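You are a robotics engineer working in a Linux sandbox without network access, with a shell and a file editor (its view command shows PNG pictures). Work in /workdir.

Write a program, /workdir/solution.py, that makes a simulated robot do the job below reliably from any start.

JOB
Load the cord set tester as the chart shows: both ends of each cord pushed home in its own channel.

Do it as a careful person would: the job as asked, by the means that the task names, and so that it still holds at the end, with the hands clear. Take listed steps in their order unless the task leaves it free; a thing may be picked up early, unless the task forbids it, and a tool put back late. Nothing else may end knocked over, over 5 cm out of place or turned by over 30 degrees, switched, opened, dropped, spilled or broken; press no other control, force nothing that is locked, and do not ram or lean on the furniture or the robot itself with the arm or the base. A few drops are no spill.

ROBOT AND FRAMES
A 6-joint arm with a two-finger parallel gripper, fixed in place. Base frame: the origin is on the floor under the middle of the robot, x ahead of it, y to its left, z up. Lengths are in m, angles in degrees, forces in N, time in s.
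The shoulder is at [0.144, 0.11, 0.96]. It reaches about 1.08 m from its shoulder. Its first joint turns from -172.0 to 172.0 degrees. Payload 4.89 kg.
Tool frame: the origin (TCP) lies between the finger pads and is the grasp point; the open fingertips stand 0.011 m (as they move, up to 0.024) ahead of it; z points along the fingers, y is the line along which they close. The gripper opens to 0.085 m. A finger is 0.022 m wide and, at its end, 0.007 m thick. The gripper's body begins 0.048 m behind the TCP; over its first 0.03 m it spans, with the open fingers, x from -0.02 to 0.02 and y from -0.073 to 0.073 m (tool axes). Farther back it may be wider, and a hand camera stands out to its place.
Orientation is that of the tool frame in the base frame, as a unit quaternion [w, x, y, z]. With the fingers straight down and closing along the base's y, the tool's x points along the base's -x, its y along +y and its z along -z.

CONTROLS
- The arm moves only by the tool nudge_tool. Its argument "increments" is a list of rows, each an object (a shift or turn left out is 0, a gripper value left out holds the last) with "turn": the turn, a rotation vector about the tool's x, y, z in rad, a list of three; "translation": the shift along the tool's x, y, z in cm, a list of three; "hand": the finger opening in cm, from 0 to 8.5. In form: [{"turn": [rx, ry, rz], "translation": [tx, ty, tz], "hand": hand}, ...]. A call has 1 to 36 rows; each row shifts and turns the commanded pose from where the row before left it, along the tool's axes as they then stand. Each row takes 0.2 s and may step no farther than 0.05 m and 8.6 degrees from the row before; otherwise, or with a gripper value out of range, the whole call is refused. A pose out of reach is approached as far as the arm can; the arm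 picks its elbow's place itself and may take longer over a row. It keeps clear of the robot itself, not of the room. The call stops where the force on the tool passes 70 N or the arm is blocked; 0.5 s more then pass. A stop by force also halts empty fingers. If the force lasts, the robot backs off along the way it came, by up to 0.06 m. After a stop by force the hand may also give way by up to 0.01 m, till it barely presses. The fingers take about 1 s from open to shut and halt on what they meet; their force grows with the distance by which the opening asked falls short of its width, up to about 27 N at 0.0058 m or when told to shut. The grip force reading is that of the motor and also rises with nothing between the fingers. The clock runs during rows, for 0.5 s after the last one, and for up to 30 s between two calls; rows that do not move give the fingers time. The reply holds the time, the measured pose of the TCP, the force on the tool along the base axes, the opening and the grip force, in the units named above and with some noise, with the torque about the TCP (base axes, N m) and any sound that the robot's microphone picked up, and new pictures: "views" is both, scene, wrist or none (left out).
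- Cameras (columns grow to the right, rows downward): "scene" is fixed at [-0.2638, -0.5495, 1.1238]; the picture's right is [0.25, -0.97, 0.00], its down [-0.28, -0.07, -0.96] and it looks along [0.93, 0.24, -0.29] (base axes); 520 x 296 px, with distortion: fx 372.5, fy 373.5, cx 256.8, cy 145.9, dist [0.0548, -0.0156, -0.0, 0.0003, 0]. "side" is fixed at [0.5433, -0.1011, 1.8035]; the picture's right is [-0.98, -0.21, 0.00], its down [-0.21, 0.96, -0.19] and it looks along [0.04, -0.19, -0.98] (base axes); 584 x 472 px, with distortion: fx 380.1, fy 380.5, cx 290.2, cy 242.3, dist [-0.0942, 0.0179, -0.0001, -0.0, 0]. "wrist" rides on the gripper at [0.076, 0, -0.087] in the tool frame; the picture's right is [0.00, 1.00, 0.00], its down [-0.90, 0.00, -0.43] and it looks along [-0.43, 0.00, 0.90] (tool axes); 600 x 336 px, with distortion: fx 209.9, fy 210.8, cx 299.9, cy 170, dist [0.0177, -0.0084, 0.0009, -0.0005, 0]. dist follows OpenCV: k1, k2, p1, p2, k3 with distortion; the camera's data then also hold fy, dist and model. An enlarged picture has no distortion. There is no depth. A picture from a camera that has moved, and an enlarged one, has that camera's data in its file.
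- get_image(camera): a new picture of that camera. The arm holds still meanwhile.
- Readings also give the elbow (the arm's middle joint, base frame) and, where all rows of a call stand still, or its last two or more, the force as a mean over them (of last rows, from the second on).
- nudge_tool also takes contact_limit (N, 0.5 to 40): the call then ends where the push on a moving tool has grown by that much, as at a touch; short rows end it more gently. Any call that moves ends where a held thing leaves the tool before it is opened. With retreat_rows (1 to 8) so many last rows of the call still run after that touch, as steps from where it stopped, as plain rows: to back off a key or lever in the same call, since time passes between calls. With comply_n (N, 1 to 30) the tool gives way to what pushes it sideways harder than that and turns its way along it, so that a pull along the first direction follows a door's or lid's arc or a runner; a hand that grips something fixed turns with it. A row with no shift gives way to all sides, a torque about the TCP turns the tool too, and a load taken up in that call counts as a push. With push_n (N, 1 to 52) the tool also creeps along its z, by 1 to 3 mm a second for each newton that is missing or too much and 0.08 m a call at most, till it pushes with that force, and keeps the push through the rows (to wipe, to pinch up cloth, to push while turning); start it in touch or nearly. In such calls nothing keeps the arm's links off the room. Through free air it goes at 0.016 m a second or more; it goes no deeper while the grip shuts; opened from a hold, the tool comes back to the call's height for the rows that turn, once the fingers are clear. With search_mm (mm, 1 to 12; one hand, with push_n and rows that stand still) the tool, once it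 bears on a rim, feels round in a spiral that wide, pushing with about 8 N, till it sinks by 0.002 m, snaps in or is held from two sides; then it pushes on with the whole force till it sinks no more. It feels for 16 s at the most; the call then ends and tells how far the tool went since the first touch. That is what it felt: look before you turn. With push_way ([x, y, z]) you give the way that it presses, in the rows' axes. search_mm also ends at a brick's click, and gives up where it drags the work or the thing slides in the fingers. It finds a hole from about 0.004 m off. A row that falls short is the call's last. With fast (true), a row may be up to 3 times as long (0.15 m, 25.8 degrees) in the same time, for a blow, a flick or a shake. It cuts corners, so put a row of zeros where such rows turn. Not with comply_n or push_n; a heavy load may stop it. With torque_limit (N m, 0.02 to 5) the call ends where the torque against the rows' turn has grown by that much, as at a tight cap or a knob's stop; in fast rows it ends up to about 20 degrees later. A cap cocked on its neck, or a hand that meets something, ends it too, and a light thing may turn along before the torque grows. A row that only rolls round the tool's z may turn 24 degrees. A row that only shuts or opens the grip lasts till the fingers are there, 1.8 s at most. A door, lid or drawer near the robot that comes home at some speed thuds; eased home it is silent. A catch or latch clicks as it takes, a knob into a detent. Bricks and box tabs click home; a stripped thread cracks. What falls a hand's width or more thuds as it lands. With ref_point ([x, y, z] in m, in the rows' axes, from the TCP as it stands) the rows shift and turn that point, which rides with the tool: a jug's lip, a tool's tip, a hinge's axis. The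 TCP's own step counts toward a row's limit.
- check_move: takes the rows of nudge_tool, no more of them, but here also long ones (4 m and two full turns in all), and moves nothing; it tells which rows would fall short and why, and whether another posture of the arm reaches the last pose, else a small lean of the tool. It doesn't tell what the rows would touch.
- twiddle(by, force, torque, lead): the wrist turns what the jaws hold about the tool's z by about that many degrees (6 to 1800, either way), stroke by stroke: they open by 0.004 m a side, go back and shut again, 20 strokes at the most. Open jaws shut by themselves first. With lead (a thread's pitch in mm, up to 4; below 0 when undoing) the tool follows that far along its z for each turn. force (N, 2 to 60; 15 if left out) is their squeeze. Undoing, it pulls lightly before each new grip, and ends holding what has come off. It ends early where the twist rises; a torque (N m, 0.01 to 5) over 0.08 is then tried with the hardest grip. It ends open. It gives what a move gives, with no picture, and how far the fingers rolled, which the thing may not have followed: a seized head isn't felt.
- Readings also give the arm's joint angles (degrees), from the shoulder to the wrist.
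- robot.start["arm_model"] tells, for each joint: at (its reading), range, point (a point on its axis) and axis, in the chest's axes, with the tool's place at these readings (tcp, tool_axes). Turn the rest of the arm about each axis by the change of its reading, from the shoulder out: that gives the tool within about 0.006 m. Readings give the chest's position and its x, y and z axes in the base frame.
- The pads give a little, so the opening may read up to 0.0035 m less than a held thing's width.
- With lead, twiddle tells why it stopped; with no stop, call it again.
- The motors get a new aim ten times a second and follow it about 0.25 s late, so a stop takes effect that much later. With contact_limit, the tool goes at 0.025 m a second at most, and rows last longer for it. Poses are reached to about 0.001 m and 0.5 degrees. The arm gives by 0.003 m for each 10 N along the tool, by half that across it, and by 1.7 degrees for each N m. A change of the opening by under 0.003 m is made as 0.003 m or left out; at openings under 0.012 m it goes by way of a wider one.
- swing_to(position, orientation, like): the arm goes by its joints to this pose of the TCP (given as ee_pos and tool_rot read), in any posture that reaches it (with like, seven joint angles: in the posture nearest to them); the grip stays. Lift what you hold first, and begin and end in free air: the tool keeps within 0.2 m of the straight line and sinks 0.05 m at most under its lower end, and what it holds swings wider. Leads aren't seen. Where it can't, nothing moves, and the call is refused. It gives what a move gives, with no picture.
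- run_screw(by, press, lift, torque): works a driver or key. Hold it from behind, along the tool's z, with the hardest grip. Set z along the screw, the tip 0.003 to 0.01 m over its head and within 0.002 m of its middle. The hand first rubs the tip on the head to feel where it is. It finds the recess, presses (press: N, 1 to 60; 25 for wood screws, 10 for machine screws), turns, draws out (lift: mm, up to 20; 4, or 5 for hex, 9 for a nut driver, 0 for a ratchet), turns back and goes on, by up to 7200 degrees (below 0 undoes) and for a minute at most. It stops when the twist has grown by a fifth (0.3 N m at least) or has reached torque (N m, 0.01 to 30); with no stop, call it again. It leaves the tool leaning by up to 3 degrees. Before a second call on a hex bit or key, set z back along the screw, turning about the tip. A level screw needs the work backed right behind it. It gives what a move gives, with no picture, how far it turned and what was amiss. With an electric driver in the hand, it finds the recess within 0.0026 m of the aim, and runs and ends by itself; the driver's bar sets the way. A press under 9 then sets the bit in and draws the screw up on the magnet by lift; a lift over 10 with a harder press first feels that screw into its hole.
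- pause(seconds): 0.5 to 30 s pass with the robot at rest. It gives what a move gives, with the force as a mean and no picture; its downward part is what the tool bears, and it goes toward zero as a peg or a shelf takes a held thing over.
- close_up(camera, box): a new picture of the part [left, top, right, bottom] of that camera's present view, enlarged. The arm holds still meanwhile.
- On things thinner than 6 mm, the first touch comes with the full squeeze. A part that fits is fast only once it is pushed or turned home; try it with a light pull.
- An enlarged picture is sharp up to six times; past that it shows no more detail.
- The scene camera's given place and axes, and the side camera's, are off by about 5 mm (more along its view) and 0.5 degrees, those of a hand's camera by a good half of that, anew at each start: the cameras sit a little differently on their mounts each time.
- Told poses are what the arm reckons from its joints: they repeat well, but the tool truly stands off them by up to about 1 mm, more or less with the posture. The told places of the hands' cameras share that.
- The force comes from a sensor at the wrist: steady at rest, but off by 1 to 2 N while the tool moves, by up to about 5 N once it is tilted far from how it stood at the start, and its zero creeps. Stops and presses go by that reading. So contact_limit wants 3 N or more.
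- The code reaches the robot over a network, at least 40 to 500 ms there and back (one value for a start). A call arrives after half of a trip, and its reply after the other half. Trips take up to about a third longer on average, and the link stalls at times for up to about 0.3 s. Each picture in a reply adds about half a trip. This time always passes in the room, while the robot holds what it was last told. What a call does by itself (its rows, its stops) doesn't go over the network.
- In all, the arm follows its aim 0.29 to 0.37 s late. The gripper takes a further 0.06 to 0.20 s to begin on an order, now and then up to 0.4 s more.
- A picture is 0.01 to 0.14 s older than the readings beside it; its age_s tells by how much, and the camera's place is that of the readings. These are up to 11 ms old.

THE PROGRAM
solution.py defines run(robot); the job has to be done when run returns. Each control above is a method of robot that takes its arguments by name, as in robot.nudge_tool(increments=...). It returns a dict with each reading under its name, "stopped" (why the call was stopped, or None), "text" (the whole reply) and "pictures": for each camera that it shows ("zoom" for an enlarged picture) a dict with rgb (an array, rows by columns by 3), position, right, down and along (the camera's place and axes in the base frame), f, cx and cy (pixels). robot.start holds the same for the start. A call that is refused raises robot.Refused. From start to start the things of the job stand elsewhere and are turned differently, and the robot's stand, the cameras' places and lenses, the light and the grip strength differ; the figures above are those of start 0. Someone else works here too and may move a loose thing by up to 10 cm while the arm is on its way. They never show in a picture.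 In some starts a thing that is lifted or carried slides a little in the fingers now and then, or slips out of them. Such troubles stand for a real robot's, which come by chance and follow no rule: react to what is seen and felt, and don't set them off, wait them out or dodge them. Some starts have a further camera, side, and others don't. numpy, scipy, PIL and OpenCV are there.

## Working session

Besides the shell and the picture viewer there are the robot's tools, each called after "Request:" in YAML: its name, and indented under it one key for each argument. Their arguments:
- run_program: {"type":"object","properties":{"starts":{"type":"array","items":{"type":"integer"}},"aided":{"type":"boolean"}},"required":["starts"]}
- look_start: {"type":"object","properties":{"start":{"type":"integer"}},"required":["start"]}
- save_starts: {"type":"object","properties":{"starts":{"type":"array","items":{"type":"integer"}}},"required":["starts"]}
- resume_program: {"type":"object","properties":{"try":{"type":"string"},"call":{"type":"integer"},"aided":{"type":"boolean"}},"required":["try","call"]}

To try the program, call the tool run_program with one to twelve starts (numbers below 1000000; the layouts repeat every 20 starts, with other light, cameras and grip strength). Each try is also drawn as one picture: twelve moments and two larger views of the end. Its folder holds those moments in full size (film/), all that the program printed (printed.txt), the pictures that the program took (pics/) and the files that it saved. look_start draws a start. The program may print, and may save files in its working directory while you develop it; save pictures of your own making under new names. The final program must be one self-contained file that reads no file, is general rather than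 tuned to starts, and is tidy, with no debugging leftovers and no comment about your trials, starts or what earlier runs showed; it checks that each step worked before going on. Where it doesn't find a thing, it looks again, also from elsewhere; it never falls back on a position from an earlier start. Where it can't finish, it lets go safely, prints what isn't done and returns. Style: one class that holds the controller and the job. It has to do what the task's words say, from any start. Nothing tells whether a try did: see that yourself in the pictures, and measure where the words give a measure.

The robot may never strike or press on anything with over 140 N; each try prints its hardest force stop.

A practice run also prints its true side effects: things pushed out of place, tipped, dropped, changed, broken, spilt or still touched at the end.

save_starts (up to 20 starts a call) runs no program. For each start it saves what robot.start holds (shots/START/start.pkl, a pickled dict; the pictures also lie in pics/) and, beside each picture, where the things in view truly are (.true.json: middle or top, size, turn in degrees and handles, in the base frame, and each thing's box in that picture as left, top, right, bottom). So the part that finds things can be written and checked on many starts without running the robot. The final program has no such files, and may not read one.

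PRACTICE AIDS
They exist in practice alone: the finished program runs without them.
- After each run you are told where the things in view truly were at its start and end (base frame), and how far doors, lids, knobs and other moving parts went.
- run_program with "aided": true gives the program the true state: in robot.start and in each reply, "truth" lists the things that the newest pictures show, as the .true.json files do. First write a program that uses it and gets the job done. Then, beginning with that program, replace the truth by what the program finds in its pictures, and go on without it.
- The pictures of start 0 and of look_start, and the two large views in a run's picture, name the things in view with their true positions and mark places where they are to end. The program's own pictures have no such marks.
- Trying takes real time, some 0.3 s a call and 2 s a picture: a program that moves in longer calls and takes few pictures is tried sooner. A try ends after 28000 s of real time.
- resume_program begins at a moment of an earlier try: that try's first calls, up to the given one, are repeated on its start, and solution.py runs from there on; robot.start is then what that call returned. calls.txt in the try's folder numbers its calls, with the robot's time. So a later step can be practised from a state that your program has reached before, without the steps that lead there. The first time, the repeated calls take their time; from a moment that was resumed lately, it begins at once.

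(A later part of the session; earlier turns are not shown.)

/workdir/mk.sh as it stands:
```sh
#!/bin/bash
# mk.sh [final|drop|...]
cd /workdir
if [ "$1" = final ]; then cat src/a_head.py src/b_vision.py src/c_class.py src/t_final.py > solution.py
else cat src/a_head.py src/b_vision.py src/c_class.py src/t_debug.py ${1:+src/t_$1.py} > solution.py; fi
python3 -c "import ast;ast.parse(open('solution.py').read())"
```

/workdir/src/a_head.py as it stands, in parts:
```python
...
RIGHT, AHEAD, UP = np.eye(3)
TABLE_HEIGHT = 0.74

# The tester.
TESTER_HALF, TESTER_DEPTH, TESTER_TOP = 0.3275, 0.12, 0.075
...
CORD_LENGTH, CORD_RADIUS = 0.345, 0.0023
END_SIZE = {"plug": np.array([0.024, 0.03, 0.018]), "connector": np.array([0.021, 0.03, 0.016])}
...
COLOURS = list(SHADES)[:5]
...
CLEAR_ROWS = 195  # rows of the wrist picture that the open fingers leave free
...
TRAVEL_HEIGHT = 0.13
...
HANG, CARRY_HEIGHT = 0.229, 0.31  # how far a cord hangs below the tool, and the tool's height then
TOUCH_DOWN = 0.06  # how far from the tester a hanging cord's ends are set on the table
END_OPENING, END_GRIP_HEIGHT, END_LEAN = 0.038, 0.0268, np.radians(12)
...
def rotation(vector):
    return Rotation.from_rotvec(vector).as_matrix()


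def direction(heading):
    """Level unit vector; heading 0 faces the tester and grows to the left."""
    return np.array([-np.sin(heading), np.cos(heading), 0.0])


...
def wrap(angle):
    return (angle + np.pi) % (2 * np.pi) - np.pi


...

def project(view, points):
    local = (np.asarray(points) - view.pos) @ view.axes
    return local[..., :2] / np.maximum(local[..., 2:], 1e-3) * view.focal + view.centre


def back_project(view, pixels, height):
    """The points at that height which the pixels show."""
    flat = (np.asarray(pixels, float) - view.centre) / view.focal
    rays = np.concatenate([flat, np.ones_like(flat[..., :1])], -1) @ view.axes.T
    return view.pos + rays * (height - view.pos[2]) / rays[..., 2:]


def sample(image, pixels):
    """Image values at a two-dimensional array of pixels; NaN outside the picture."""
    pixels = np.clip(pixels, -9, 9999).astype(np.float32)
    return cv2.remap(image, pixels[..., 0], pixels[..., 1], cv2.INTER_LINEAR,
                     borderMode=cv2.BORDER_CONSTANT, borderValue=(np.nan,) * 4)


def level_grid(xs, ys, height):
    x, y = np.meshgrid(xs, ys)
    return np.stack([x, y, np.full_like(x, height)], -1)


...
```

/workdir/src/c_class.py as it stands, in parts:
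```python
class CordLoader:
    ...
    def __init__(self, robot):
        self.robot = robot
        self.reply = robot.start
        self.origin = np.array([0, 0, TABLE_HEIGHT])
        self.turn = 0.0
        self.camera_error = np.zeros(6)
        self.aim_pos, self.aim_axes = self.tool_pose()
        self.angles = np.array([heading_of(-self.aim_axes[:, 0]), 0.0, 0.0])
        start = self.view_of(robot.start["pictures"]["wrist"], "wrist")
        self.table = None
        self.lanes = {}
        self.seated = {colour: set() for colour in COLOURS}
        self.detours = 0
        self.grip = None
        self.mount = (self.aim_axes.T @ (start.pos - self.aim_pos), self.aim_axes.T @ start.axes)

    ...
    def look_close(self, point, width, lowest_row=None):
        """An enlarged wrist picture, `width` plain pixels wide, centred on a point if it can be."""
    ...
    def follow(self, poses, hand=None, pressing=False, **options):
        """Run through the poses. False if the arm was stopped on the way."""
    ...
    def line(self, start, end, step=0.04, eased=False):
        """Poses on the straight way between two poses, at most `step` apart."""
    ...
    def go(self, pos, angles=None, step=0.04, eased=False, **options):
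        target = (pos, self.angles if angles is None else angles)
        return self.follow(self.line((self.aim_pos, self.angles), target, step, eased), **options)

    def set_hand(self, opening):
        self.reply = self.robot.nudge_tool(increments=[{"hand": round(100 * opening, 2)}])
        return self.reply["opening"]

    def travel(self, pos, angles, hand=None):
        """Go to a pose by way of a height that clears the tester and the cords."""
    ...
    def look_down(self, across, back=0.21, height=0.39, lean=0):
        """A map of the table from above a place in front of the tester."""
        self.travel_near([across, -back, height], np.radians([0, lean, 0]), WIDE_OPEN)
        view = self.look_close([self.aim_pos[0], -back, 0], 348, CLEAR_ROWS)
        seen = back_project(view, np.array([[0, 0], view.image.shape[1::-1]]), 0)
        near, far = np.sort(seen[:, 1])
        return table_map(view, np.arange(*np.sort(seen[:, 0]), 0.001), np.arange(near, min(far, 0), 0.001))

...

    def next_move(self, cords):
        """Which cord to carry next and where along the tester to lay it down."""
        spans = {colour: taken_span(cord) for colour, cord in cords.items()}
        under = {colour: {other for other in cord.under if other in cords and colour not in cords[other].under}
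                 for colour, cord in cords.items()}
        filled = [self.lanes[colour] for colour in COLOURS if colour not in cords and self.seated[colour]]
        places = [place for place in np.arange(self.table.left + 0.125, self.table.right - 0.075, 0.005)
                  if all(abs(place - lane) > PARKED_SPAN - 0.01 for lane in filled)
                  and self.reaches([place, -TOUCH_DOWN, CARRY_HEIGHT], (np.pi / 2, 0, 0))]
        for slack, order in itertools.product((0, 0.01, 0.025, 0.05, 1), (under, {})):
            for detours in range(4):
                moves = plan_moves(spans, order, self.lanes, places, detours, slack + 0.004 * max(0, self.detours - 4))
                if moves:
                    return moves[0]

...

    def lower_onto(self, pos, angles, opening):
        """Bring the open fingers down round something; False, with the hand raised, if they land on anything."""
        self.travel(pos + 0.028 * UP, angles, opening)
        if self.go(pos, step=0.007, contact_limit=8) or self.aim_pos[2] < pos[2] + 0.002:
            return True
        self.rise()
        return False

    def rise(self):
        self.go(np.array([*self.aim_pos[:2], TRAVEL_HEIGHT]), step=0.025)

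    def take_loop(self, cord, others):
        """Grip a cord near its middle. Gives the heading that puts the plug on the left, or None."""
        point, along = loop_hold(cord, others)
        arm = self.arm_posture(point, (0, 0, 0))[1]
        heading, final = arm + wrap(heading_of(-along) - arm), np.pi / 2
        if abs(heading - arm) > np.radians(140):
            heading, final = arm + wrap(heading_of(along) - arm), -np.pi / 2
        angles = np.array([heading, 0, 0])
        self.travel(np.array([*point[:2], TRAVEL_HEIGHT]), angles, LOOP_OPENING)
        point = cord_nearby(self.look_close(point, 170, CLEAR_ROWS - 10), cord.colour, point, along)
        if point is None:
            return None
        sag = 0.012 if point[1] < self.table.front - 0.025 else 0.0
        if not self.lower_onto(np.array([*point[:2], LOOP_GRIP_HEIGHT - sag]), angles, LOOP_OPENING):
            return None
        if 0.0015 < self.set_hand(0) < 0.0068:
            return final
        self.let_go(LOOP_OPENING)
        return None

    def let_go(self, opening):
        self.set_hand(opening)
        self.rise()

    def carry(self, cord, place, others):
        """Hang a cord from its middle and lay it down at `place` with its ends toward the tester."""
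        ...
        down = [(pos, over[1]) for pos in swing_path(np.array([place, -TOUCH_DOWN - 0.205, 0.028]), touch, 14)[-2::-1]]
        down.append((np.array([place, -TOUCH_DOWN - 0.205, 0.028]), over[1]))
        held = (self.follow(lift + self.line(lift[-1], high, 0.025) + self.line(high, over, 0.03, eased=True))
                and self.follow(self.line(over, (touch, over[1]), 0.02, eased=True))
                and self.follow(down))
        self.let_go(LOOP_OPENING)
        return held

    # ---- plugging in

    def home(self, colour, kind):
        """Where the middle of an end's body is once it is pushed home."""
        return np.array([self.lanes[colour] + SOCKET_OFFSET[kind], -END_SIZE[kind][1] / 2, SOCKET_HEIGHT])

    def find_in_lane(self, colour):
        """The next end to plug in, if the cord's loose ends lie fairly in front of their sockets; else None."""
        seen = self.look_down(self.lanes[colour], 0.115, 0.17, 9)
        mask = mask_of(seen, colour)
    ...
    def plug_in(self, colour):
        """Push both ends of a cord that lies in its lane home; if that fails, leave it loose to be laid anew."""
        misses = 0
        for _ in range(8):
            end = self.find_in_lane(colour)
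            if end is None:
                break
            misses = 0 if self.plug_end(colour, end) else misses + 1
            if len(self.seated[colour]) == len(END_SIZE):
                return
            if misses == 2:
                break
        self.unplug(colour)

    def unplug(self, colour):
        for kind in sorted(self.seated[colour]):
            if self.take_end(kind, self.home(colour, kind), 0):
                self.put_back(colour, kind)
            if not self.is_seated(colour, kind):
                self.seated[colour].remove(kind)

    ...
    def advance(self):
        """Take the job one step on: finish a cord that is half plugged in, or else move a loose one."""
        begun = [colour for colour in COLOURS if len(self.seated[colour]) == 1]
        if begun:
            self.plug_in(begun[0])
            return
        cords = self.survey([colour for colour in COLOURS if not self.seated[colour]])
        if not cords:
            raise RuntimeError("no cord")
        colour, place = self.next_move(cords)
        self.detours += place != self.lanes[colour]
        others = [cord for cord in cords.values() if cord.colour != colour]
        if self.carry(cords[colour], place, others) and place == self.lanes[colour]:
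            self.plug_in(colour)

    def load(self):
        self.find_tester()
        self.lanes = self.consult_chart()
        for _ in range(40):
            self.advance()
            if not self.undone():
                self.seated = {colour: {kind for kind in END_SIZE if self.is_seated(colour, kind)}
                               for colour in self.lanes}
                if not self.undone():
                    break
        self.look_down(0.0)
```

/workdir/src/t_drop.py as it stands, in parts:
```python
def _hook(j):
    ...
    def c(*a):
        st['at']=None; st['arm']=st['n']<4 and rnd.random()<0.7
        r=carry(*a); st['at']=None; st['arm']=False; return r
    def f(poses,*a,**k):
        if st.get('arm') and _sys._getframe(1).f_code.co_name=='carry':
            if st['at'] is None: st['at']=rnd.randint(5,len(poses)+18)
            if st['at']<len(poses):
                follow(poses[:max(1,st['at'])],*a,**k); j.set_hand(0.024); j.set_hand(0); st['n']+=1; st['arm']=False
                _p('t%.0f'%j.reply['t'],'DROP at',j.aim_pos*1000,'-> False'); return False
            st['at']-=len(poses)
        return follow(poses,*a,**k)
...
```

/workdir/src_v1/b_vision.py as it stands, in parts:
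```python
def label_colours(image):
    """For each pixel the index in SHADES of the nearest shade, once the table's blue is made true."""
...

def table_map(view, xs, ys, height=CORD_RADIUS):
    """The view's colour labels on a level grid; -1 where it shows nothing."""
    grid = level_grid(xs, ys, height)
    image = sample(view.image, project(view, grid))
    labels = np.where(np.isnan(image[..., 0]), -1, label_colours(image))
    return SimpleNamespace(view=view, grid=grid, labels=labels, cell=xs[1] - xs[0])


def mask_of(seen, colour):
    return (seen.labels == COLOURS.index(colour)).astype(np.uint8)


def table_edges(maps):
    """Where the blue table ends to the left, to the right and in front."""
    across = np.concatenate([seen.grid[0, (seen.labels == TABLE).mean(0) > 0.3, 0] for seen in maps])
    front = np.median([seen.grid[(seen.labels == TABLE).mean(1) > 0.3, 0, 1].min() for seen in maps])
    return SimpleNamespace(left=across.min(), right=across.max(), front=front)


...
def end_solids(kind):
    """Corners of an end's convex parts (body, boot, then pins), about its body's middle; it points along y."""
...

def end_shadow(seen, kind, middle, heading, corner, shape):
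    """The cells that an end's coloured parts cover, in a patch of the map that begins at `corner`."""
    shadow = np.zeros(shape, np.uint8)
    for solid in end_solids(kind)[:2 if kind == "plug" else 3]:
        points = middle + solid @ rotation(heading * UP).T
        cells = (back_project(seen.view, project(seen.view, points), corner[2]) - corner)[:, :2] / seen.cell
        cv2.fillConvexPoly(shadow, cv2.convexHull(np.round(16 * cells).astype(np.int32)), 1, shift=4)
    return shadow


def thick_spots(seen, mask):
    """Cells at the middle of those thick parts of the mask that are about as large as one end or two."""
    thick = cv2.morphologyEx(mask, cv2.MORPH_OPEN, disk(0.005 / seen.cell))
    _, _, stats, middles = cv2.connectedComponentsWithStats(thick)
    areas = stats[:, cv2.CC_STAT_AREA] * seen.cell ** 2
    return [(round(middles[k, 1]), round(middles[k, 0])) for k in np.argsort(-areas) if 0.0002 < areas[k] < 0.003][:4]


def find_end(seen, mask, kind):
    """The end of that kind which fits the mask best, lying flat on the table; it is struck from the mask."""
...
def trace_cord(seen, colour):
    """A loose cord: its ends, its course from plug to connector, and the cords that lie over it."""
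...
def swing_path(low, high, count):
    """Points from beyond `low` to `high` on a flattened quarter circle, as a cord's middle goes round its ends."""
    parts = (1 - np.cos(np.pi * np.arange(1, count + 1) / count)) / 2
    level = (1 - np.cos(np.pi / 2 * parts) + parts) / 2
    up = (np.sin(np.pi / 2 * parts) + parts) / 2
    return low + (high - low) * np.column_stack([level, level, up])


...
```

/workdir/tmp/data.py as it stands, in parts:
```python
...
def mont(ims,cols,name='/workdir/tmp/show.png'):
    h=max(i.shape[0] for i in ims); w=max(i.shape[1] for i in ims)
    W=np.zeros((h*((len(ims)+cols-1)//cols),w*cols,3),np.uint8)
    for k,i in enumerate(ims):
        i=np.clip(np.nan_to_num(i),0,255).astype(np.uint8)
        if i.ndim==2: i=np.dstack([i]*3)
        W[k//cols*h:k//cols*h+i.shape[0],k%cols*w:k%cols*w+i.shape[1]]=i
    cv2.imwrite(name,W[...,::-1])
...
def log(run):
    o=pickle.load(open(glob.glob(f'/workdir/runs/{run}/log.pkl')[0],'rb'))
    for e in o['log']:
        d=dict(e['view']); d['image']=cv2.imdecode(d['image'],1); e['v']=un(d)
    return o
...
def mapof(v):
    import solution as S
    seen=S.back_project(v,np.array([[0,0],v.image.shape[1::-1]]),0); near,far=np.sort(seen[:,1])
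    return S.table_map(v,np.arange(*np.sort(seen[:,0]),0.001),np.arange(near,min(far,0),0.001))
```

View /workdir/tmp/show.png

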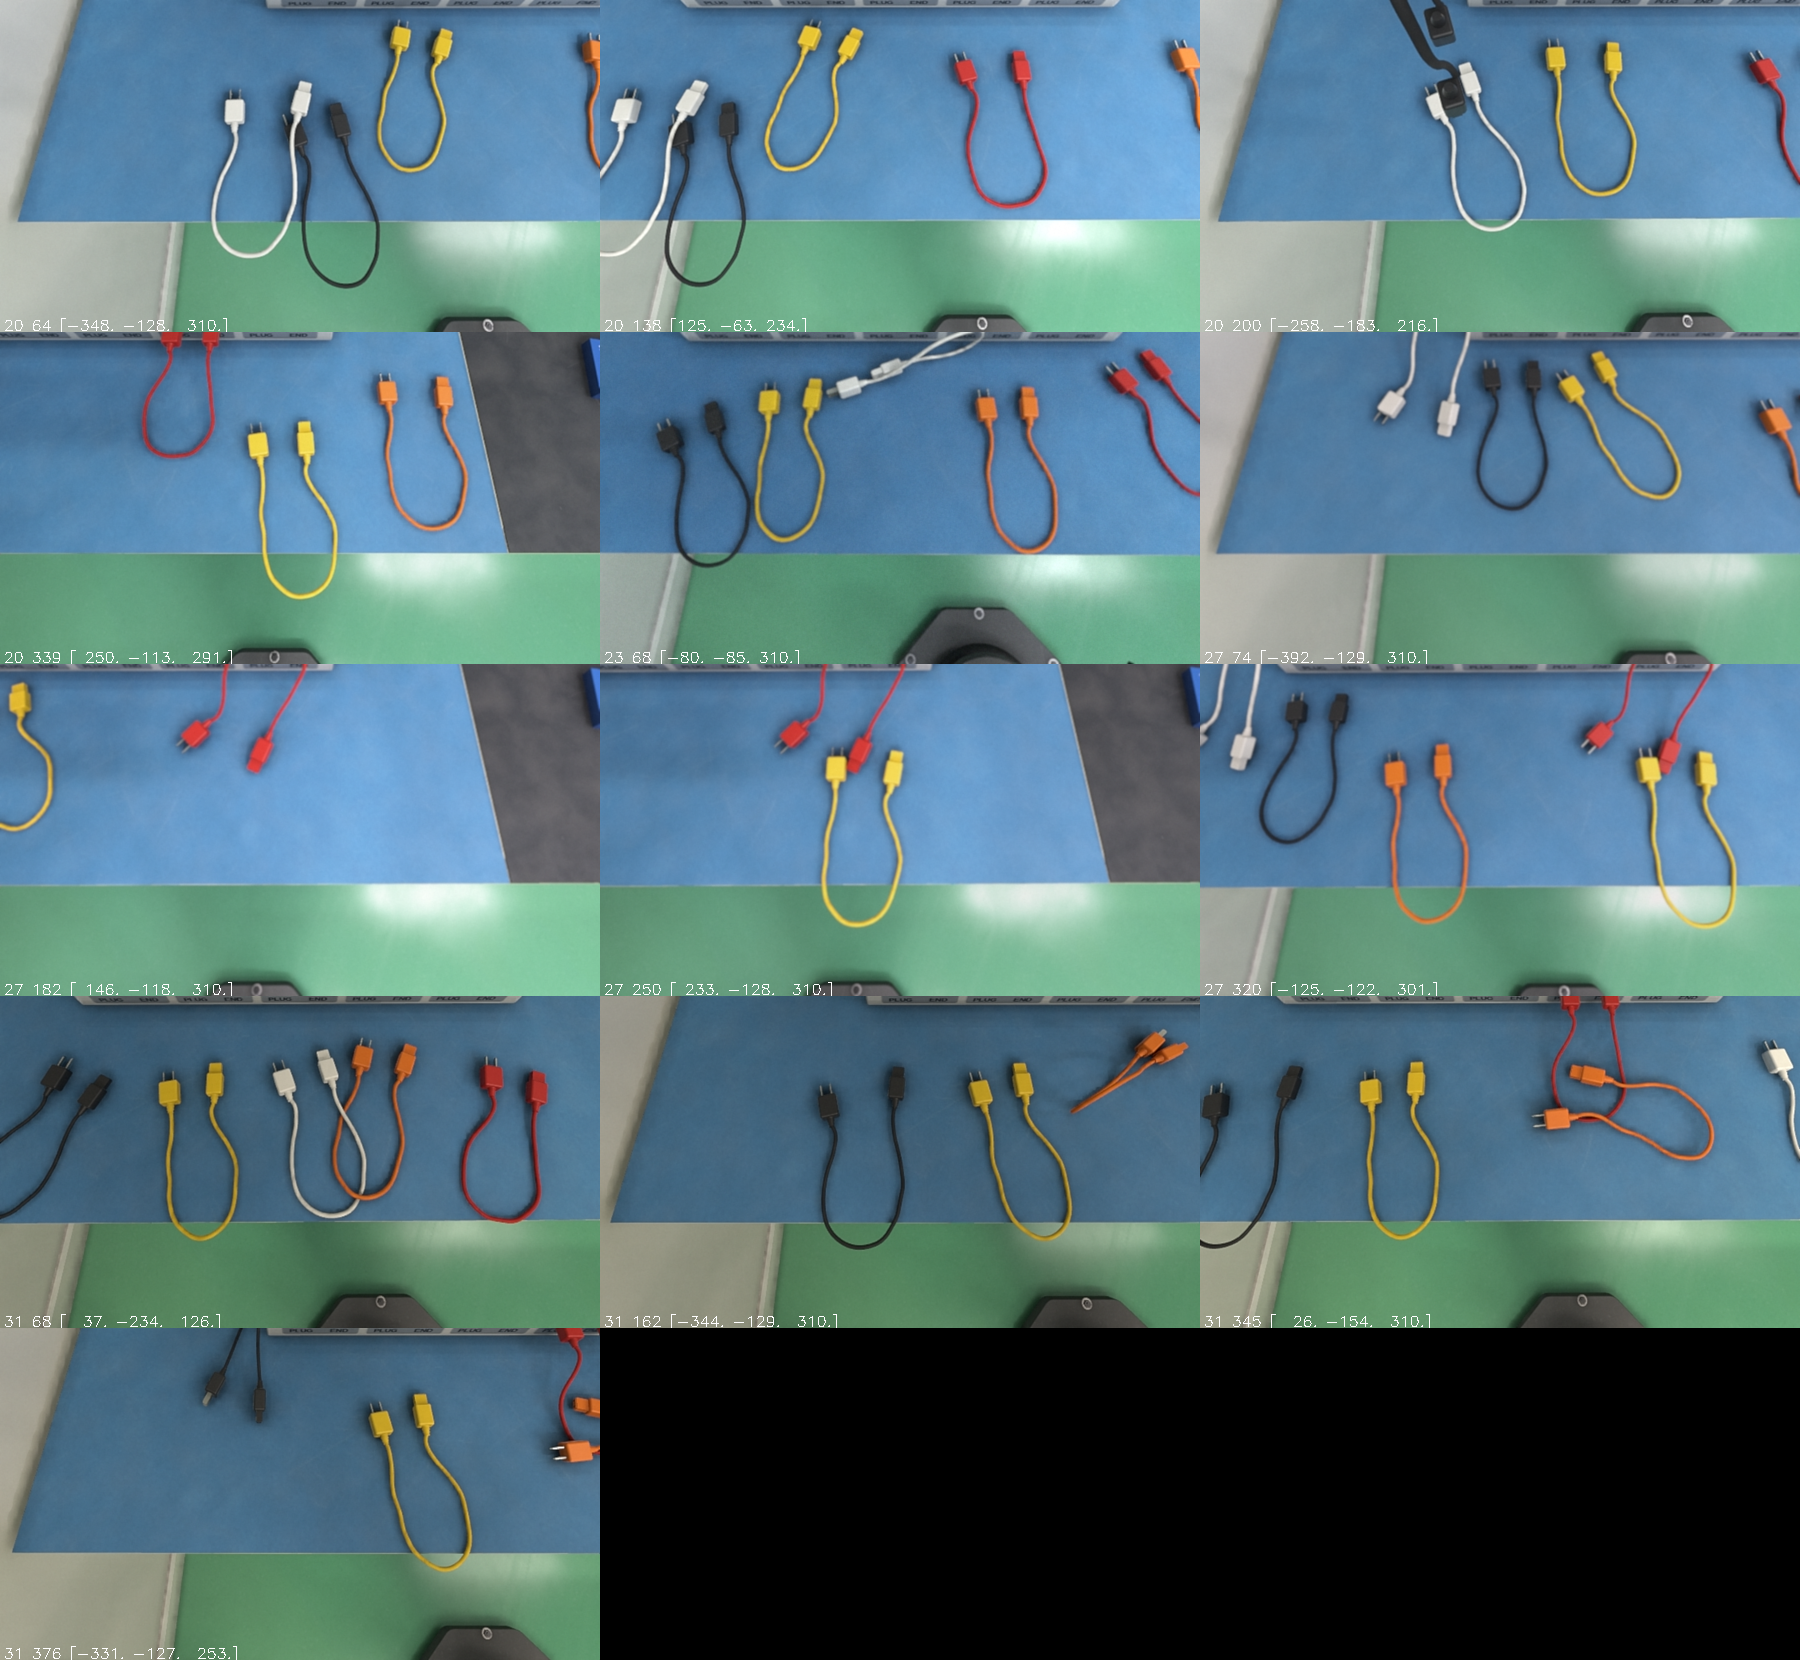

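```bash
cd /workdir && python3 - <<'E'
p='src/b_vision.py'; s=open(p).read()
a=s.index("def table_map("); b=s.index("def mask_of(")
s=s[:a]+'''def table_map(view):
    """The view's colour labels on a level grid at the height of a lying cord; -1 where it doesn't show the table."""
    low, high = np.sort(back_project(view, np.array([[0, 0], view.image.shape[1::-1]]), 0), 0)
    grid = level_grid(np.arange(low[0], high[0], CELL), np.arange(low[1], min(high[1], 0.2), CELL), CORD_RADIUS)
    image = sample(view.image, project(view, grid))
    tester = np.array(list(itertools.product((-TESTER_HALF, TESTER_HALF), (0, TESTER_DEPTH), (0, TESTER_TOP))))
    hidden = np.isnan(image[..., 0]) | (shadow_of(view, [tester], grid[0, 0], grid.shape[:2]) > 0)
    return SimpleNamespace(view=view, grid=grid, labels=np.where(hidden, -1, label_colours(image)))


'''+s[b:]
a=s.index("def end_shadow("); b=s.index("def thick_spots(")
s=s[:a]+'''def end_shadow(seen, kind, middle, heading, corner, shape):
    """The cells that an end's coloured parts cover, in a patch of the map that begins at `corner`."""
    solids = [middle + solid @ rotation(heading * UP).T for solid in end_solids(kind)[:2 if kind == "plug" else 3]]
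    return shadow_of(seen.view, solids, corner, shape)


'''+s[b:]
s=s.replace("def table_map(view):",'''def shadow_of(view, solids, corner, shape):
    """The cells that convex solids hide from the view, in a level grid that begins at `corner`."""
    shadow = np.zeros(shape, np.uint8)
    for points in solids:
        cells = (back_project(view, project(view, points), corner[2]) - corner)[:, :2] / CELL
        cv2.fillConvexPoly(shadow, cv2.convexHull(np.round(16 * cells).astype(np.int32)), 1, shift=4)
    return shadow


def table_map(view):''')
s=s.replace("seen.cell","CELL").replace("def thick_spots(seen, mask)","def thick_spots(mask)").replace("thick_spots(seen, mask)","thick_spots(mask)")
open(p,'w').write(s)

p='src/a_head.py'; s=open(p).read()
s=s.replace("TABLE_HEIGHT = 0.74\n","TABLE_HEIGHT = 0.74\nCELL = 0.001  # of the maps of the table\n")
s=s.replace("TOUCH_DOWN = 0.06","LONG_HANG = 0.41  # how far a cord hangs below the tool when it is held by an end\nTOUCH_DOWN = 0.06")
s=s.replace('''def project(view, points):''','''def clears_tester(pos, heading):
    """Whether half open fingers can come down to the table at that place."""
    half = 0.045 * np.abs(direction(heading + np.pi / 2)) + 0.013 * np.abs(direction(heading))
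    return pos[1] + half[1] < -0.002 or abs(pos[0]) - half[0] > TESTER_HALF + 0.03


def project(view, points):''')
open(p,'w').write(s)

p='src/c_class.py'; s=open(p).read()
a=s.index("        view = self.look_close([self.aim_pos[0], -back, 0], 348"); b=s.index("    def next_move(")
s=s[:a]+'''        return table_map(self.look_close([self.aim_pos[0], -back, 0], 348, CLEAR_ROWS))

    def ends_in_sight(self, maps, colour):
        """Pairs of a map and a place on the table where it seems to show an end, the most squarely seen first."""
        spots = [(seen, seen.grid[spot]) for seen in maps for spot in thick_spots(mask_of(seen, colour))]
        spots = [(seen, place) for seen, place in spots
                 if self.table.left < place[0] < self.table.right and place[1] > self.table.front - 0.015]
        return sorted(spots, key=lambda pair: abs(pair[1][0] - pair[0].view.pos[0]))

    def survey(self, colours):
        """By colour: the loose cords that can be followed from end to end, and a place where each shows an end."""
        sides = (-0.28, 0.0, 0.28) if self.aim_pos[0] < 0 else (0.28, 0.0, -0.28)
        maps = [self.look_down(across) for across in sides]
        self.table = self.table or table_edges(maps)
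        if not all(self.ends_in_sight(maps, colour) for colour in colours):
            maps += [self.look_down(across, back, 0.42) for across, back in ((0.4, 0.05), (0, 0.12), (-0.4, 0.05))]
        cords, places = {}, {}
        for colour in colours:
            spots = self.ends_in_sight(maps, colour)
            if not spots:
                continue
            places[colour] = spots[0][1]
            taken = {id(seen): seen for seen, _ in spots}.values()
            fresh = (self.look_down(np.clip(places[colour][0] + aside, -0.45, 0.5), back, 0.42)
                     for aside, back in ((0, 0.27), (0.1, 0.1), (-0.1, 0.33)))
            cord = next(filter(None, (trace_cord(seen, colour) for seen in itertools.chain(taken, fresh))), None)
            if cord:
                cords[colour] = cord
        return cords, places

'''+s[b:]
a=s.index("    def lower_onto("); b=s.index("    def take_loop(")
s=s[:a]+'''    def lower_onto(self, pos, angles, opening):
        """Bring the open fingers down round something; False, with the hand raised, if they can't get there."""
        if not clears_tester(pos, angles[0]):
            return False
        self.travel(np.array([*pos[:2], TESTER_TOP + 0.025]), angles, opening)
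        if self.go(pos, step=0.007, contact_limit=8) or self.aim_pos[2] < pos[2] + 0.002:
            return True
        self.rise()
        return False

    def rise(self):
        self.go(np.array([*self.aim_pos[:2], max(self.aim_pos[2] + 0.05, TRAVEL_HEIGHT)]), step=0.025)

'''+s[b:]
s=s.replace('''    # ---- plugging in
''','''    def stretch_out(self, colour, place):
        """Lift a muddled cord by an end that lies near `place`, and lay it out flat along the tester."""
        seen = self.look_down(place[0], -place[1], 0.19, 5)
        mask = mask_of(seen, colour)
        ends = [end for end in (find_end(seen, mask, kind) for kind in END_SIZE) if end]
        for end in sorted(ends, key=lambda end: end.middle[1]):
            angles = np.array([wrap(2 * end.heading) / 2, 0, 0])
            if self.lower_onto(np.array([*end.middle[:2], 0.031]), angles, 0.044):
                if 0.012 < self.set_hand(0) < 0.034:
                    break
                self.let_go(0.044)
        else:
            return
        turned = np.array([np.copysign(np.pi / 2, angles[0]), 0, 0])
        way = direction(end.heading + turned[0] - angles[0])
        middle = np.array([np.clip(place[0], -0.15, 0.15), -0.18, 0])
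        touch, release = middle - 0.16 * way + LONG_HANG * UP, middle + 0.18 * way + 0.05 * UP
        stops = [(self.aim_pos, angles), (self.aim_pos + 0.27 * UP, angles), (touch + 0.06 * UP, turned), (touch, turned)]
        lift = [pose for pair in zip(stops, stops[1:]) for pose in self.line(*pair, 0.025, eased=True)]
        self.follow(lift + [(pos, turned) for pos in swing_path(touch, release, 20)[:0]]
                    + [(pos, turned) for pos in swing_path(release, touch, 20)[-2::-1]] + [(release, turned)])
        self.let_go(0.044)

    # ---- plugging in
'''.replace("""lift + [(pos, turned) for pos in swing_path(touch, release, 20)[:0]]
                    + ""","lift + "))
s=s.replace('''            if len(self.seated[colour]) == len(END_SIZE):
                return
''','''            if len(self.seated[colour]) == len(END_SIZE):
                return True
''').replace('''                break
        self.unplug(colour)
''','''                break
        self.unplug(colour)
        return False
''')
a=s.index("        cords = self.survey([colour for"); b=s.index("    def load(")
s=s[:a]+'''        cords, places = self.survey([colour for colour in COLOURS if not self.seated[colour]])
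        if not places:
            raise RuntimeError("no loose cord is to be seen on the table")
        for colour in sorted(places, key=self.setbacks.get):
            if self.setbacks[colour] % 3 == 2 if colour in cords else self.setbacks[colour] < 4 or not cords:
                self.setbacks[colour] += 1
                self.stretch_out(colour, places[colour])
                return
        colour, place = self.next_move(cords)
        parking = place != self.lanes[colour]
        self.detours += parking
        others = [cord for cord in cords.values() if cord.colour != colour]
        if not (self.carry(cords[colour], place, others) and (parking or self.plug_in(colour))):
            self.setbacks[colour] += 1

'''+s[b:]
s=s.replace("        self.detours = 0\n","        self.setbacks = dict.fromkeys(COLOURS, 0)\n        self.detours = 0\n")
open(p,'w').write(s)

p='src/t_drop.py'; s=open(p).read()
s=s.replace("j.set_hand(0.024); j.set_hand(0);","j.go(j.aim_pos+0.02*UP,hand=0.012); j.robot.pause(seconds=1);")
s=s.replace("st['n']<4 and rnd.random()<0.7","st['n']<3 and rnd.random()<0.7").replace("rnd.randint(5,len(poses)+18)","rnd.randint(12,len(poses)+8)")
s+='''    so=j.stretch_out
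    def s2(*a):
        r=so(*a); return r
'''[:0]
open(p,'w').write(s)
p='tmp/data.py'; s=open(p).read()
a=s.index("    seen=S.back_project")
s=s[:a]+"    return S.table_map(v)\n"
open(p,'w').write(s)
E
./mk.sh drop; cd tmp; cat > tt.py <<'E'
"""tt.py runs: re-trace all survey pictures and compare with the old code"""
from data import *
import solution as S, time
for r in sys.argv[1:]:
    o=log(r); es=[e for e in o['log'] if 'survey' in e['who'] or '<listcomp>' in e['who']][:3]
    t=time.time(); maps=[S.table_map(e['v']) for e in es]
    print(r,[m.labels.shape for m in maps],{k:round(v,3) for k,v in vars(S.table_edges(maps)).items()},[''.join(c[0] for c in S.COLOURS if S.trace_cord(m,c)) for m in maps],round(time.time()-t,1))
E
python3 tt.py 012_start15 012_start17 012_start19 013_start27
```

```text
012_start15 [(419, 786), (419, 785), (418, 786)] {'left': np.float64(-0.616), 'right': np.float64(0.527), 'front': np.float64(-0.294)} ['by', 'woby', 'wor'] 6.4
012_start17 [(418, 781), (417, 782), (416, 783)] {'left': np.float64(-0.616), 'right': np.float64(0.527), 'front': np.float64(-0.294)} ['wby', 'woby', 'wor'] 7.6
012_start19 [(428, 779), (427, 779), (421, 782)] {'left': np.float64(-0.616), 'right': np.float64(0.527), 'front': np.float64(-0.295)} ['by', 'woby', 'wor'] 7.2
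013_start27 [(421, 783), (421, 782), (422, 784)] {'left': np.float64(-0.616), 'right': np.float64(0.527), 'front': np.float64(-0.295)} ['wby', 'woby', 'wor'] 8.7
```

Request:
run_program:
  starts: [20,23,27,31]

```text
start 20: the program ran to its end; ended at 386 s after 179 calls; force stops 0; side effects: none; picture: runs/014_start20/film.png
truly, at the start (base frame, m): white cord middle [0.51, -0.268, 0.744]; white plug middle [0.612, -0.317, 0.749], turned -124.0 degrees; white connector middle [0.572, -0.362, 0.748], turned -132.0 degrees; orange cord middle [0.454, -0.36, 0.744]; orange plug middle [0.533, -0.44, 0.749], turned -149.0 degrees; orange connector middle [0.481, -0.469, 0.748], turned -157.0 degrees; black cord middle [0.647, -0.02, 0.742]; black plug middle [0.755, -0.054, 0.749], turned -115.0 degrees; black connector middle [0.722, -0.105, 0.748], turned -123.0 degrees; red cord middle [0.303, -0.486, 0.744]; red plug middle [0.409, -0.524, 0.749], turned -116.0 degrees; red connector middle [0.374, -0.573, 0.748], turned -124.0 degrees; yellow cord middle [0.663, -0.182, 0.744]; yellow plug middle [0.745, -0.261, 0.749], turned -150.0 degrees; yellow connector middle [0.693, -0.291, 0.748], turned -158.0 degrees
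truly, at the end (base frame, m): white cord middle [0.803, 0.015, 0.744]; white plug middle [0.915, -0.048, 0.749], turned -132.0 degrees; white connector middle [0.814, -0.099, 0.749], turned -147.0 degrees; orange cord middle [0.233, -0.564, 0.744]; orange plug middle [0.348, -0.606, 0.749], turned -128.0 degrees; orange connector middle [0.274, -0.673, 0.748], turned -144.0 degrees; black cord middle [0.647, -0.02, 0.742]; black plug middle [0.755, -0.054, 0.749], turned -115.0 degrees; black connector middle [0.722, -0.105, 0.748], turned -123.0 degrees; red cord middle [0.739, -0.199, 0.754]; red plug middle [0.584, -0.279, 0.749], turned 121.0 degrees; red connector middle [0.796, -0.033, 0.749], turned -7.0 degrees; yellow cord middle [0.664, -0.191, 0.744]; yellow plug middle [0.745, -0.261, 0.749], turned -150.0 degrees; yellow connector middle [0.709, -0.298, 0.748], turned -152.0 degrees; loading chart middle [0.85, -0.664, 0.873], turned -135.0 degrees
^^^^
  File "solution.py", line 1105, in f
    return follow(poses,*a,**k)
  File "solution.py", line 617, in follow
    self.reply = self.robot.nudge_tool(increments=rows[first:first + 36], **options)
                 ~~~~~~~~~~~~~~~~~~~~~^^^^^^^^^^^^^^^^^^^^^^^^^^^^^^^^^^^^^^^^^^^^^^
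  File "solution.py", line 1051, in nudge_tool
    r=nt(**k)
           ~~~~~~~~~~~~^^
Refused: row 1 steps farther than a row can; nothing moved

seated 0

start 23: the program ran to its end; ended at 681 s after 353 calls; force stops 0; side effects: none; picture: runs/014_start23/film.png
truly, at the start (base frame, m): white cord middle [0.455, -0.219, 0.744]; white plug middle [0.568, -0.224, 0.749], turned -101.0 degrees; white connector middle [0.549, -0.281, 0.748], turned -109.0 degrees; orange cord middle [0.355, -0.275, 0.744]; orange plug middle [0.455, -0.326, 0.749], turned -131.0 degrees; orange connector middle [0.415, -0.37, 0.748], turned -139.0 degrees; black cord middle [0.615, 0.017, 0.744]; black plug middle [0.728, 0.008, 0.749], turned -102.0 degrees; black connector middle [0.706, -0.049, 0.748], turned -110.0 degrees; red cord middle [0.233, -0.479, 0.744]; red plug middle [0.344, -0.498, 0.749], turned -106.0 degrees; red connector middle [0.319, -0.552, 0.748], turned -114.0 degrees; yellow cord middle [0.573, -0.073, 0.744]; yellow plug middle [0.676, -0.119, 0.749], turned -131.0 degrees; yellow connector middle [0.638, -0.165, 0.748], turned -139.0 degrees; loading chart middle [0.844, -0.524, 0.873], turned -133.0 degrees
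truly, at the end (base frame, m): white cord middle [0.542, -0.08, 0.748]; white plug middle [0.467, -0.216, 0.749], turned -27.0 degrees; white connector middle [0.694, -0.1, 0.748], turned 69.0 degrees; orange cord middle [0.67, 0.093, 0.744]; orange plug middle [0.762, 0.02, 0.749], turned -145.0 degrees; orange connector middle [0.7, -0.015, 0.748], turned -148.0 degrees; black cord middle [0.507, -0.179, 0.752]; black plug middle [0.587, -0.25, 0.749], turned -136.0 degrees; black connector middle [0.546, -0.288, 0.75], turned -150.0 degrees; red cord middle [0.233, -0.479, 0.744]; red plug middle [0.344, -0.498, 0.749], turned -106.0 degrees; red connector middle [0.319, -0.552, 0.748], turned -114.0 degrees; yellow cord middle [0.573, -0.073, 0.744]; yellow plug middle [0.674, -0.122, 0.749], turned -132.0 degrees; yellow connector middle [0.638, -0.165, 0.748], turned -139.0 degrees
^^^^
  File "solution.py", line 1105, in f
    return follow(poses,*a,**k)
  File "solution.py", line 617, in follow
    self.reply = self.robot.nudge_tool(increments=rows[first:first + 36], **options)
                 ~~~~~~~~~~~~~~~~~~~~~^^^^^^^^^^^^^^^^^^^^^^^^^^^^^^^^^^^^^^^^^^^^^^
  File "solution.py", line 1051, in nudge_tool
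    r=nt(**k)
           ~~~~~~~~~~~~^^
Refused: row 1 steps farther than a row can; nothing moved

seated 0

start 27: the program ran to its end; ended at 2314 s after 1057 calls; force stops 0; side effects: none; picture: runs/014_start27/film.png
truly, at the start (base frame, m): white cord middle [0.532, -0.261, 0.745]; white plug middle [0.632, -0.314, 0.749], turned -127.0 degrees; white connector middle [0.59, -0.359, 0.748], turned -134.0 degrees; orange cord middle [0.39, -0.361, 0.744]; orange plug middle [0.496, -0.401, 0.749], turned -125.0 degrees; orange connector middle [0.461, -0.45, 0.748], turned -133.0 degrees; black cord middle [0.715, -0.116, 0.744]; black plug middle [0.813, -0.173, 0.749], turned -127.0 degrees; black connector middle [0.769, -0.215, 0.748], turned -135.0 degrees; red cord middle [0.327, -0.501, 0.744]; red plug middle [0.439, -0.516, 0.749], turned -104.0 degrees; red connector middle [0.415, -0.571, 0.748], turned -112.0 degrees; yellow cord middle [0.609, -0.24, 0.744]; yellow plug middle [0.722, -0.241, 0.749], turned -107.0 degrees; yellow connector middle [0.706, -0.299, 0.748], turned -115.0 degrees
truly, at the end (base frame, m): white cord middle [0.547, -0.219, 0.75]; white plug middle [0.46, -0.377, 0.753], turned -31.0 degrees; white connector middle [0.709, -0.143, 0.751], turned 108.0 degrees; orange cord middle [0.2, -0.59, 0.744]; orange plug middle [0.307, -0.637, 0.749], turned -130.0 degrees; orange connector middle [0.255, -0.688, 0.748], turned -139.0 degrees; black cord middle [0.508, -0.246, 0.745]; black plug middle [0.665, -0.168, 0.749], turned -49.0 degrees; black connector middle [0.421, -0.399, 0.749], turned 151.0 degrees; red cord middle [0.443, -0.431, 0.753]; red plug middle [0.546, -0.437,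 0.749], turned -108.0 degrees; red connector middle [0.531, -0.522, 0.779], turned -132.0 degrees; yellow cord middle [0.345, -0.453, 0.751]; yellow plug middle [0.445, -0.533, 0.749], turned -142.0 degrees; yellow connector middle [0.372, -0.537, 0.751], turned -136.0 degrees
^^^^
  File "solution.py", line 1105, in f
    return follow(poses,*a,**k)
  File "solution.py", line 617, in follow
    self.reply = self.robot.nudge_tool(increments=rows[first:first + 36], **options)
                 ~~~~~~~~~~~~~~~~~~~~~^^^^^^^^^^^^^^^^^^^^^^^^^^^^^^^^^^^^^^^^^^^^^^
  File "solution.py", line 1051, in nudge_tool
    r=nt(**k)
           ~~~~~~~~~~~~^^
Refused: row 1 steps farther than a row can; nothing moved

seated 0

start 31: the program ran to its end; ended at 2464 s after 1290 calls; force stops 0; side effects: none; picture: runs/014_start31/film.png
truly, at the start (base frame, m): white cord middle [0.472, -0.227, 0.744]; white plug middle [0.584, -0.255, 0.749], turned -112.0 degrees; white connector middle [0.548, -0.307, 0.749], turned -121.0 degrees; orange cord middle [0.444, -0.281, 0.745]; orange plug middle [0.527, -0.356, 0.749], turned -146.0 degrees; orange connector middle [0.48, -0.391, 0.748], turned -155.0 degrees; black cord middle [0.74, 0.051, 0.744]; black plug middle [0.804, -0.042, 0.749], turned -153.0 degrees; black connector middle [0.747, -0.062, 0.748], turned -161.0 degrees; red cord middle [0.313, -0.37, 0.744]; red plug middle [0.386, -0.456, 0.749], turned -146.0 degrees; red connector middle [0.331, -0.481, 0.748], turned -154.0 degrees; yellow cord middle [0.571, -0.101, 0.744]; yellow plug middle [0.678, -0.136, 0.749], turned -125.0 degrees; yellow connector middle [0.645, -0.186, 0.748], turned -133.0 degrees
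truly, at the end (base frame, m): white cord middle [0.75, -0.092, 0.761]; white plug middle [0.841, -0.151, 0.78], turned -135.0 degrees; white connector middle [0.802, -0.19, 0.78], turned -135.0 degrees; orange cord middle [0.656, -0.187, 0.761]; orange plug middle [0.753, -0.24, 0.78], turned -135.0 degrees; orange connector middle [0.713, -0.278, 0.78], turned -135.0 degrees; black cord middle [0.574, -0.269, 0.76]; black plug middle [0.665, -0.328, 0.78], turned -135.0 degrees; black connector middle [0.625, -0.367, 0.78], turned -135.0 degrees; red cord middle [0.487, -0.356, 0.76]; red plug middle [0.576, -0.416, 0.78], turned -135.0 degrees; red connector middle [0.536, -0.456, 0.78], turned -135.0 degrees; yellow cord middle [0.388, -0.454, 0.761]; yellow plug middle [0.488, -0.505, 0.78], turned -135.0 degrees; yellow connector middle [0.448, -0.544, 0.78], turned -135.0 degrees
seated 10
```

```bash
cd /workdir && cat > tmp/seq.py <<'E'
"""seq.py prefix: the sequence of moves in short"""
import sys,glob,re
for d in sorted(glob.glob(f'/workdir/runs/{sys.argv[1]}*'),key=lambda d:int(d.split('start')[1])):
    out=[]
    for l in open(d+'/log.txt'):
        t=re.search(r'\bt(\d+)',l); t=t.group(1) if t else ''
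        if 'next_move' in l: m=re.search(r"\['(\w+)', (.*)\]",l); out.append(f'| {t}:'+m.group(1)[0]+m.group(2)[:5])
        elif 'DROP' in l: out.append('DROP')
        elif 'left the tool' in l: out.append(f'LOST{t}')
        elif 'stretch_out' in l: out.append(f'| {t}:STRETCH-'+re.search(r"\['(\w)",l).group(1))
        elif 'take_loop' in l and '-> None' in l: out.append('noloop')
        elif 'find_in_lane' in l and '-> None' in l: out.append(f'nolane{t}')
        elif 'take_end' in l and '-> False' in l: out.append(f'miss{t}')
        elif 'push_home' in l: out.append('+' if 'True' in l else f'fail{t}')
        elif 'is_seated' in l and 'False' in l: out.append(f'out{t}')
        elif 'Error' in l or 'passed' in l or 'blocked' in l: out.append(l.strip()[:90])
    print(d.split('/')[-1],' '.join(out))
E
python3 tmp/seq.py 014
```

```text
Traceback (most recent call last):
  File "/workdir/tmp/seq.py", line 10, in <module>
    elif 'stretch_out' in l: out.append(f'| {t}:STRETCH-'+re.search(r"\['(\w)",l).group(1))
                                                          ^^^^^^^^^^^^^^^^^^^^^^^^^^^^^
AttributeError: 'NoneType' object has no attribute 'group'
```

```bash
cd /workdir && sed -i "s/elif 'stretch_out' in l:/elif 'stretch_out \[' in l:/" tmp/seq.py && python3 tmp/seq.py 014; grep -h "line.*in " runs/014_start20/log.txt | cut -c1-80; cd tmp; cat > dv.py <<'E'
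"""dv.py run pattern [n0 n1]: the middle survey picture after each matching log line, with the close look before"""
from data import *
import re
ims=[]
r,pat=sys.argv[1:3]; n0,n1=map(int,sys.argv[3:5]) if len(sys.argv)>3 else (0,6)
o=log(r); L=open(glob.glob(f'/workdir/runs/{r}/log.txt')[0]).read()
for m in list(re.finditer(r't(\d+) '+pat,L))[n0:n1]:
    t=float(m.group(1))
    b=[e for e in o['log'] if e['t']<t][-1]
    es=[e for e in o['log'] if e['t']>t and 'look_down' in e['who']][:3]
    for e in [b]+es[1:2]:
        im=np.ascontiguousarray(e['v'].image.astype(np.uint8)[::-1,::-1]); im=cv2.resize(im,None,fx=.75,fy=.75,interpolation=cv2.INTER_AREA); cv2.putText(im,'%s %.0f'%(r.split('t')[-1],e['t']),(3,245),0,0.5,(255,255,255),1); ims.append(im)
mont(ims,4)
E
python3 dv.py 014_start27 stretch_out 0 8
```

```text
  File "solution.py", line 1083, in run
  File "solution.py", line 1023, in load
  File "solution.py", line 1010, in advance
  File "solution.py", line 1069, in w
  File "solution.py", line 850, in stretch_out
  File "solution.py", line 808, in let_go
  File "solution.py", line 784, in rise
  File "solution.py", line 641, in go
  File "solution.py", line 1105, in f
  File "solution.py", line 617, in follow
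  File "solution.py", line 1051, in nudge_tool
  File "/workdir/tmp/seq.py", line 7, in <module>
    if 'next_move' in l: m=re.search(r"\['(\w+)', (.*)\]",l); out.append(f'| {t}:'+m.group(1)[0]+m.group(2)[:5])
                                                                                   ^^^^^^^
AttributeError: 'NoneType' object has no attribute 'group'
```

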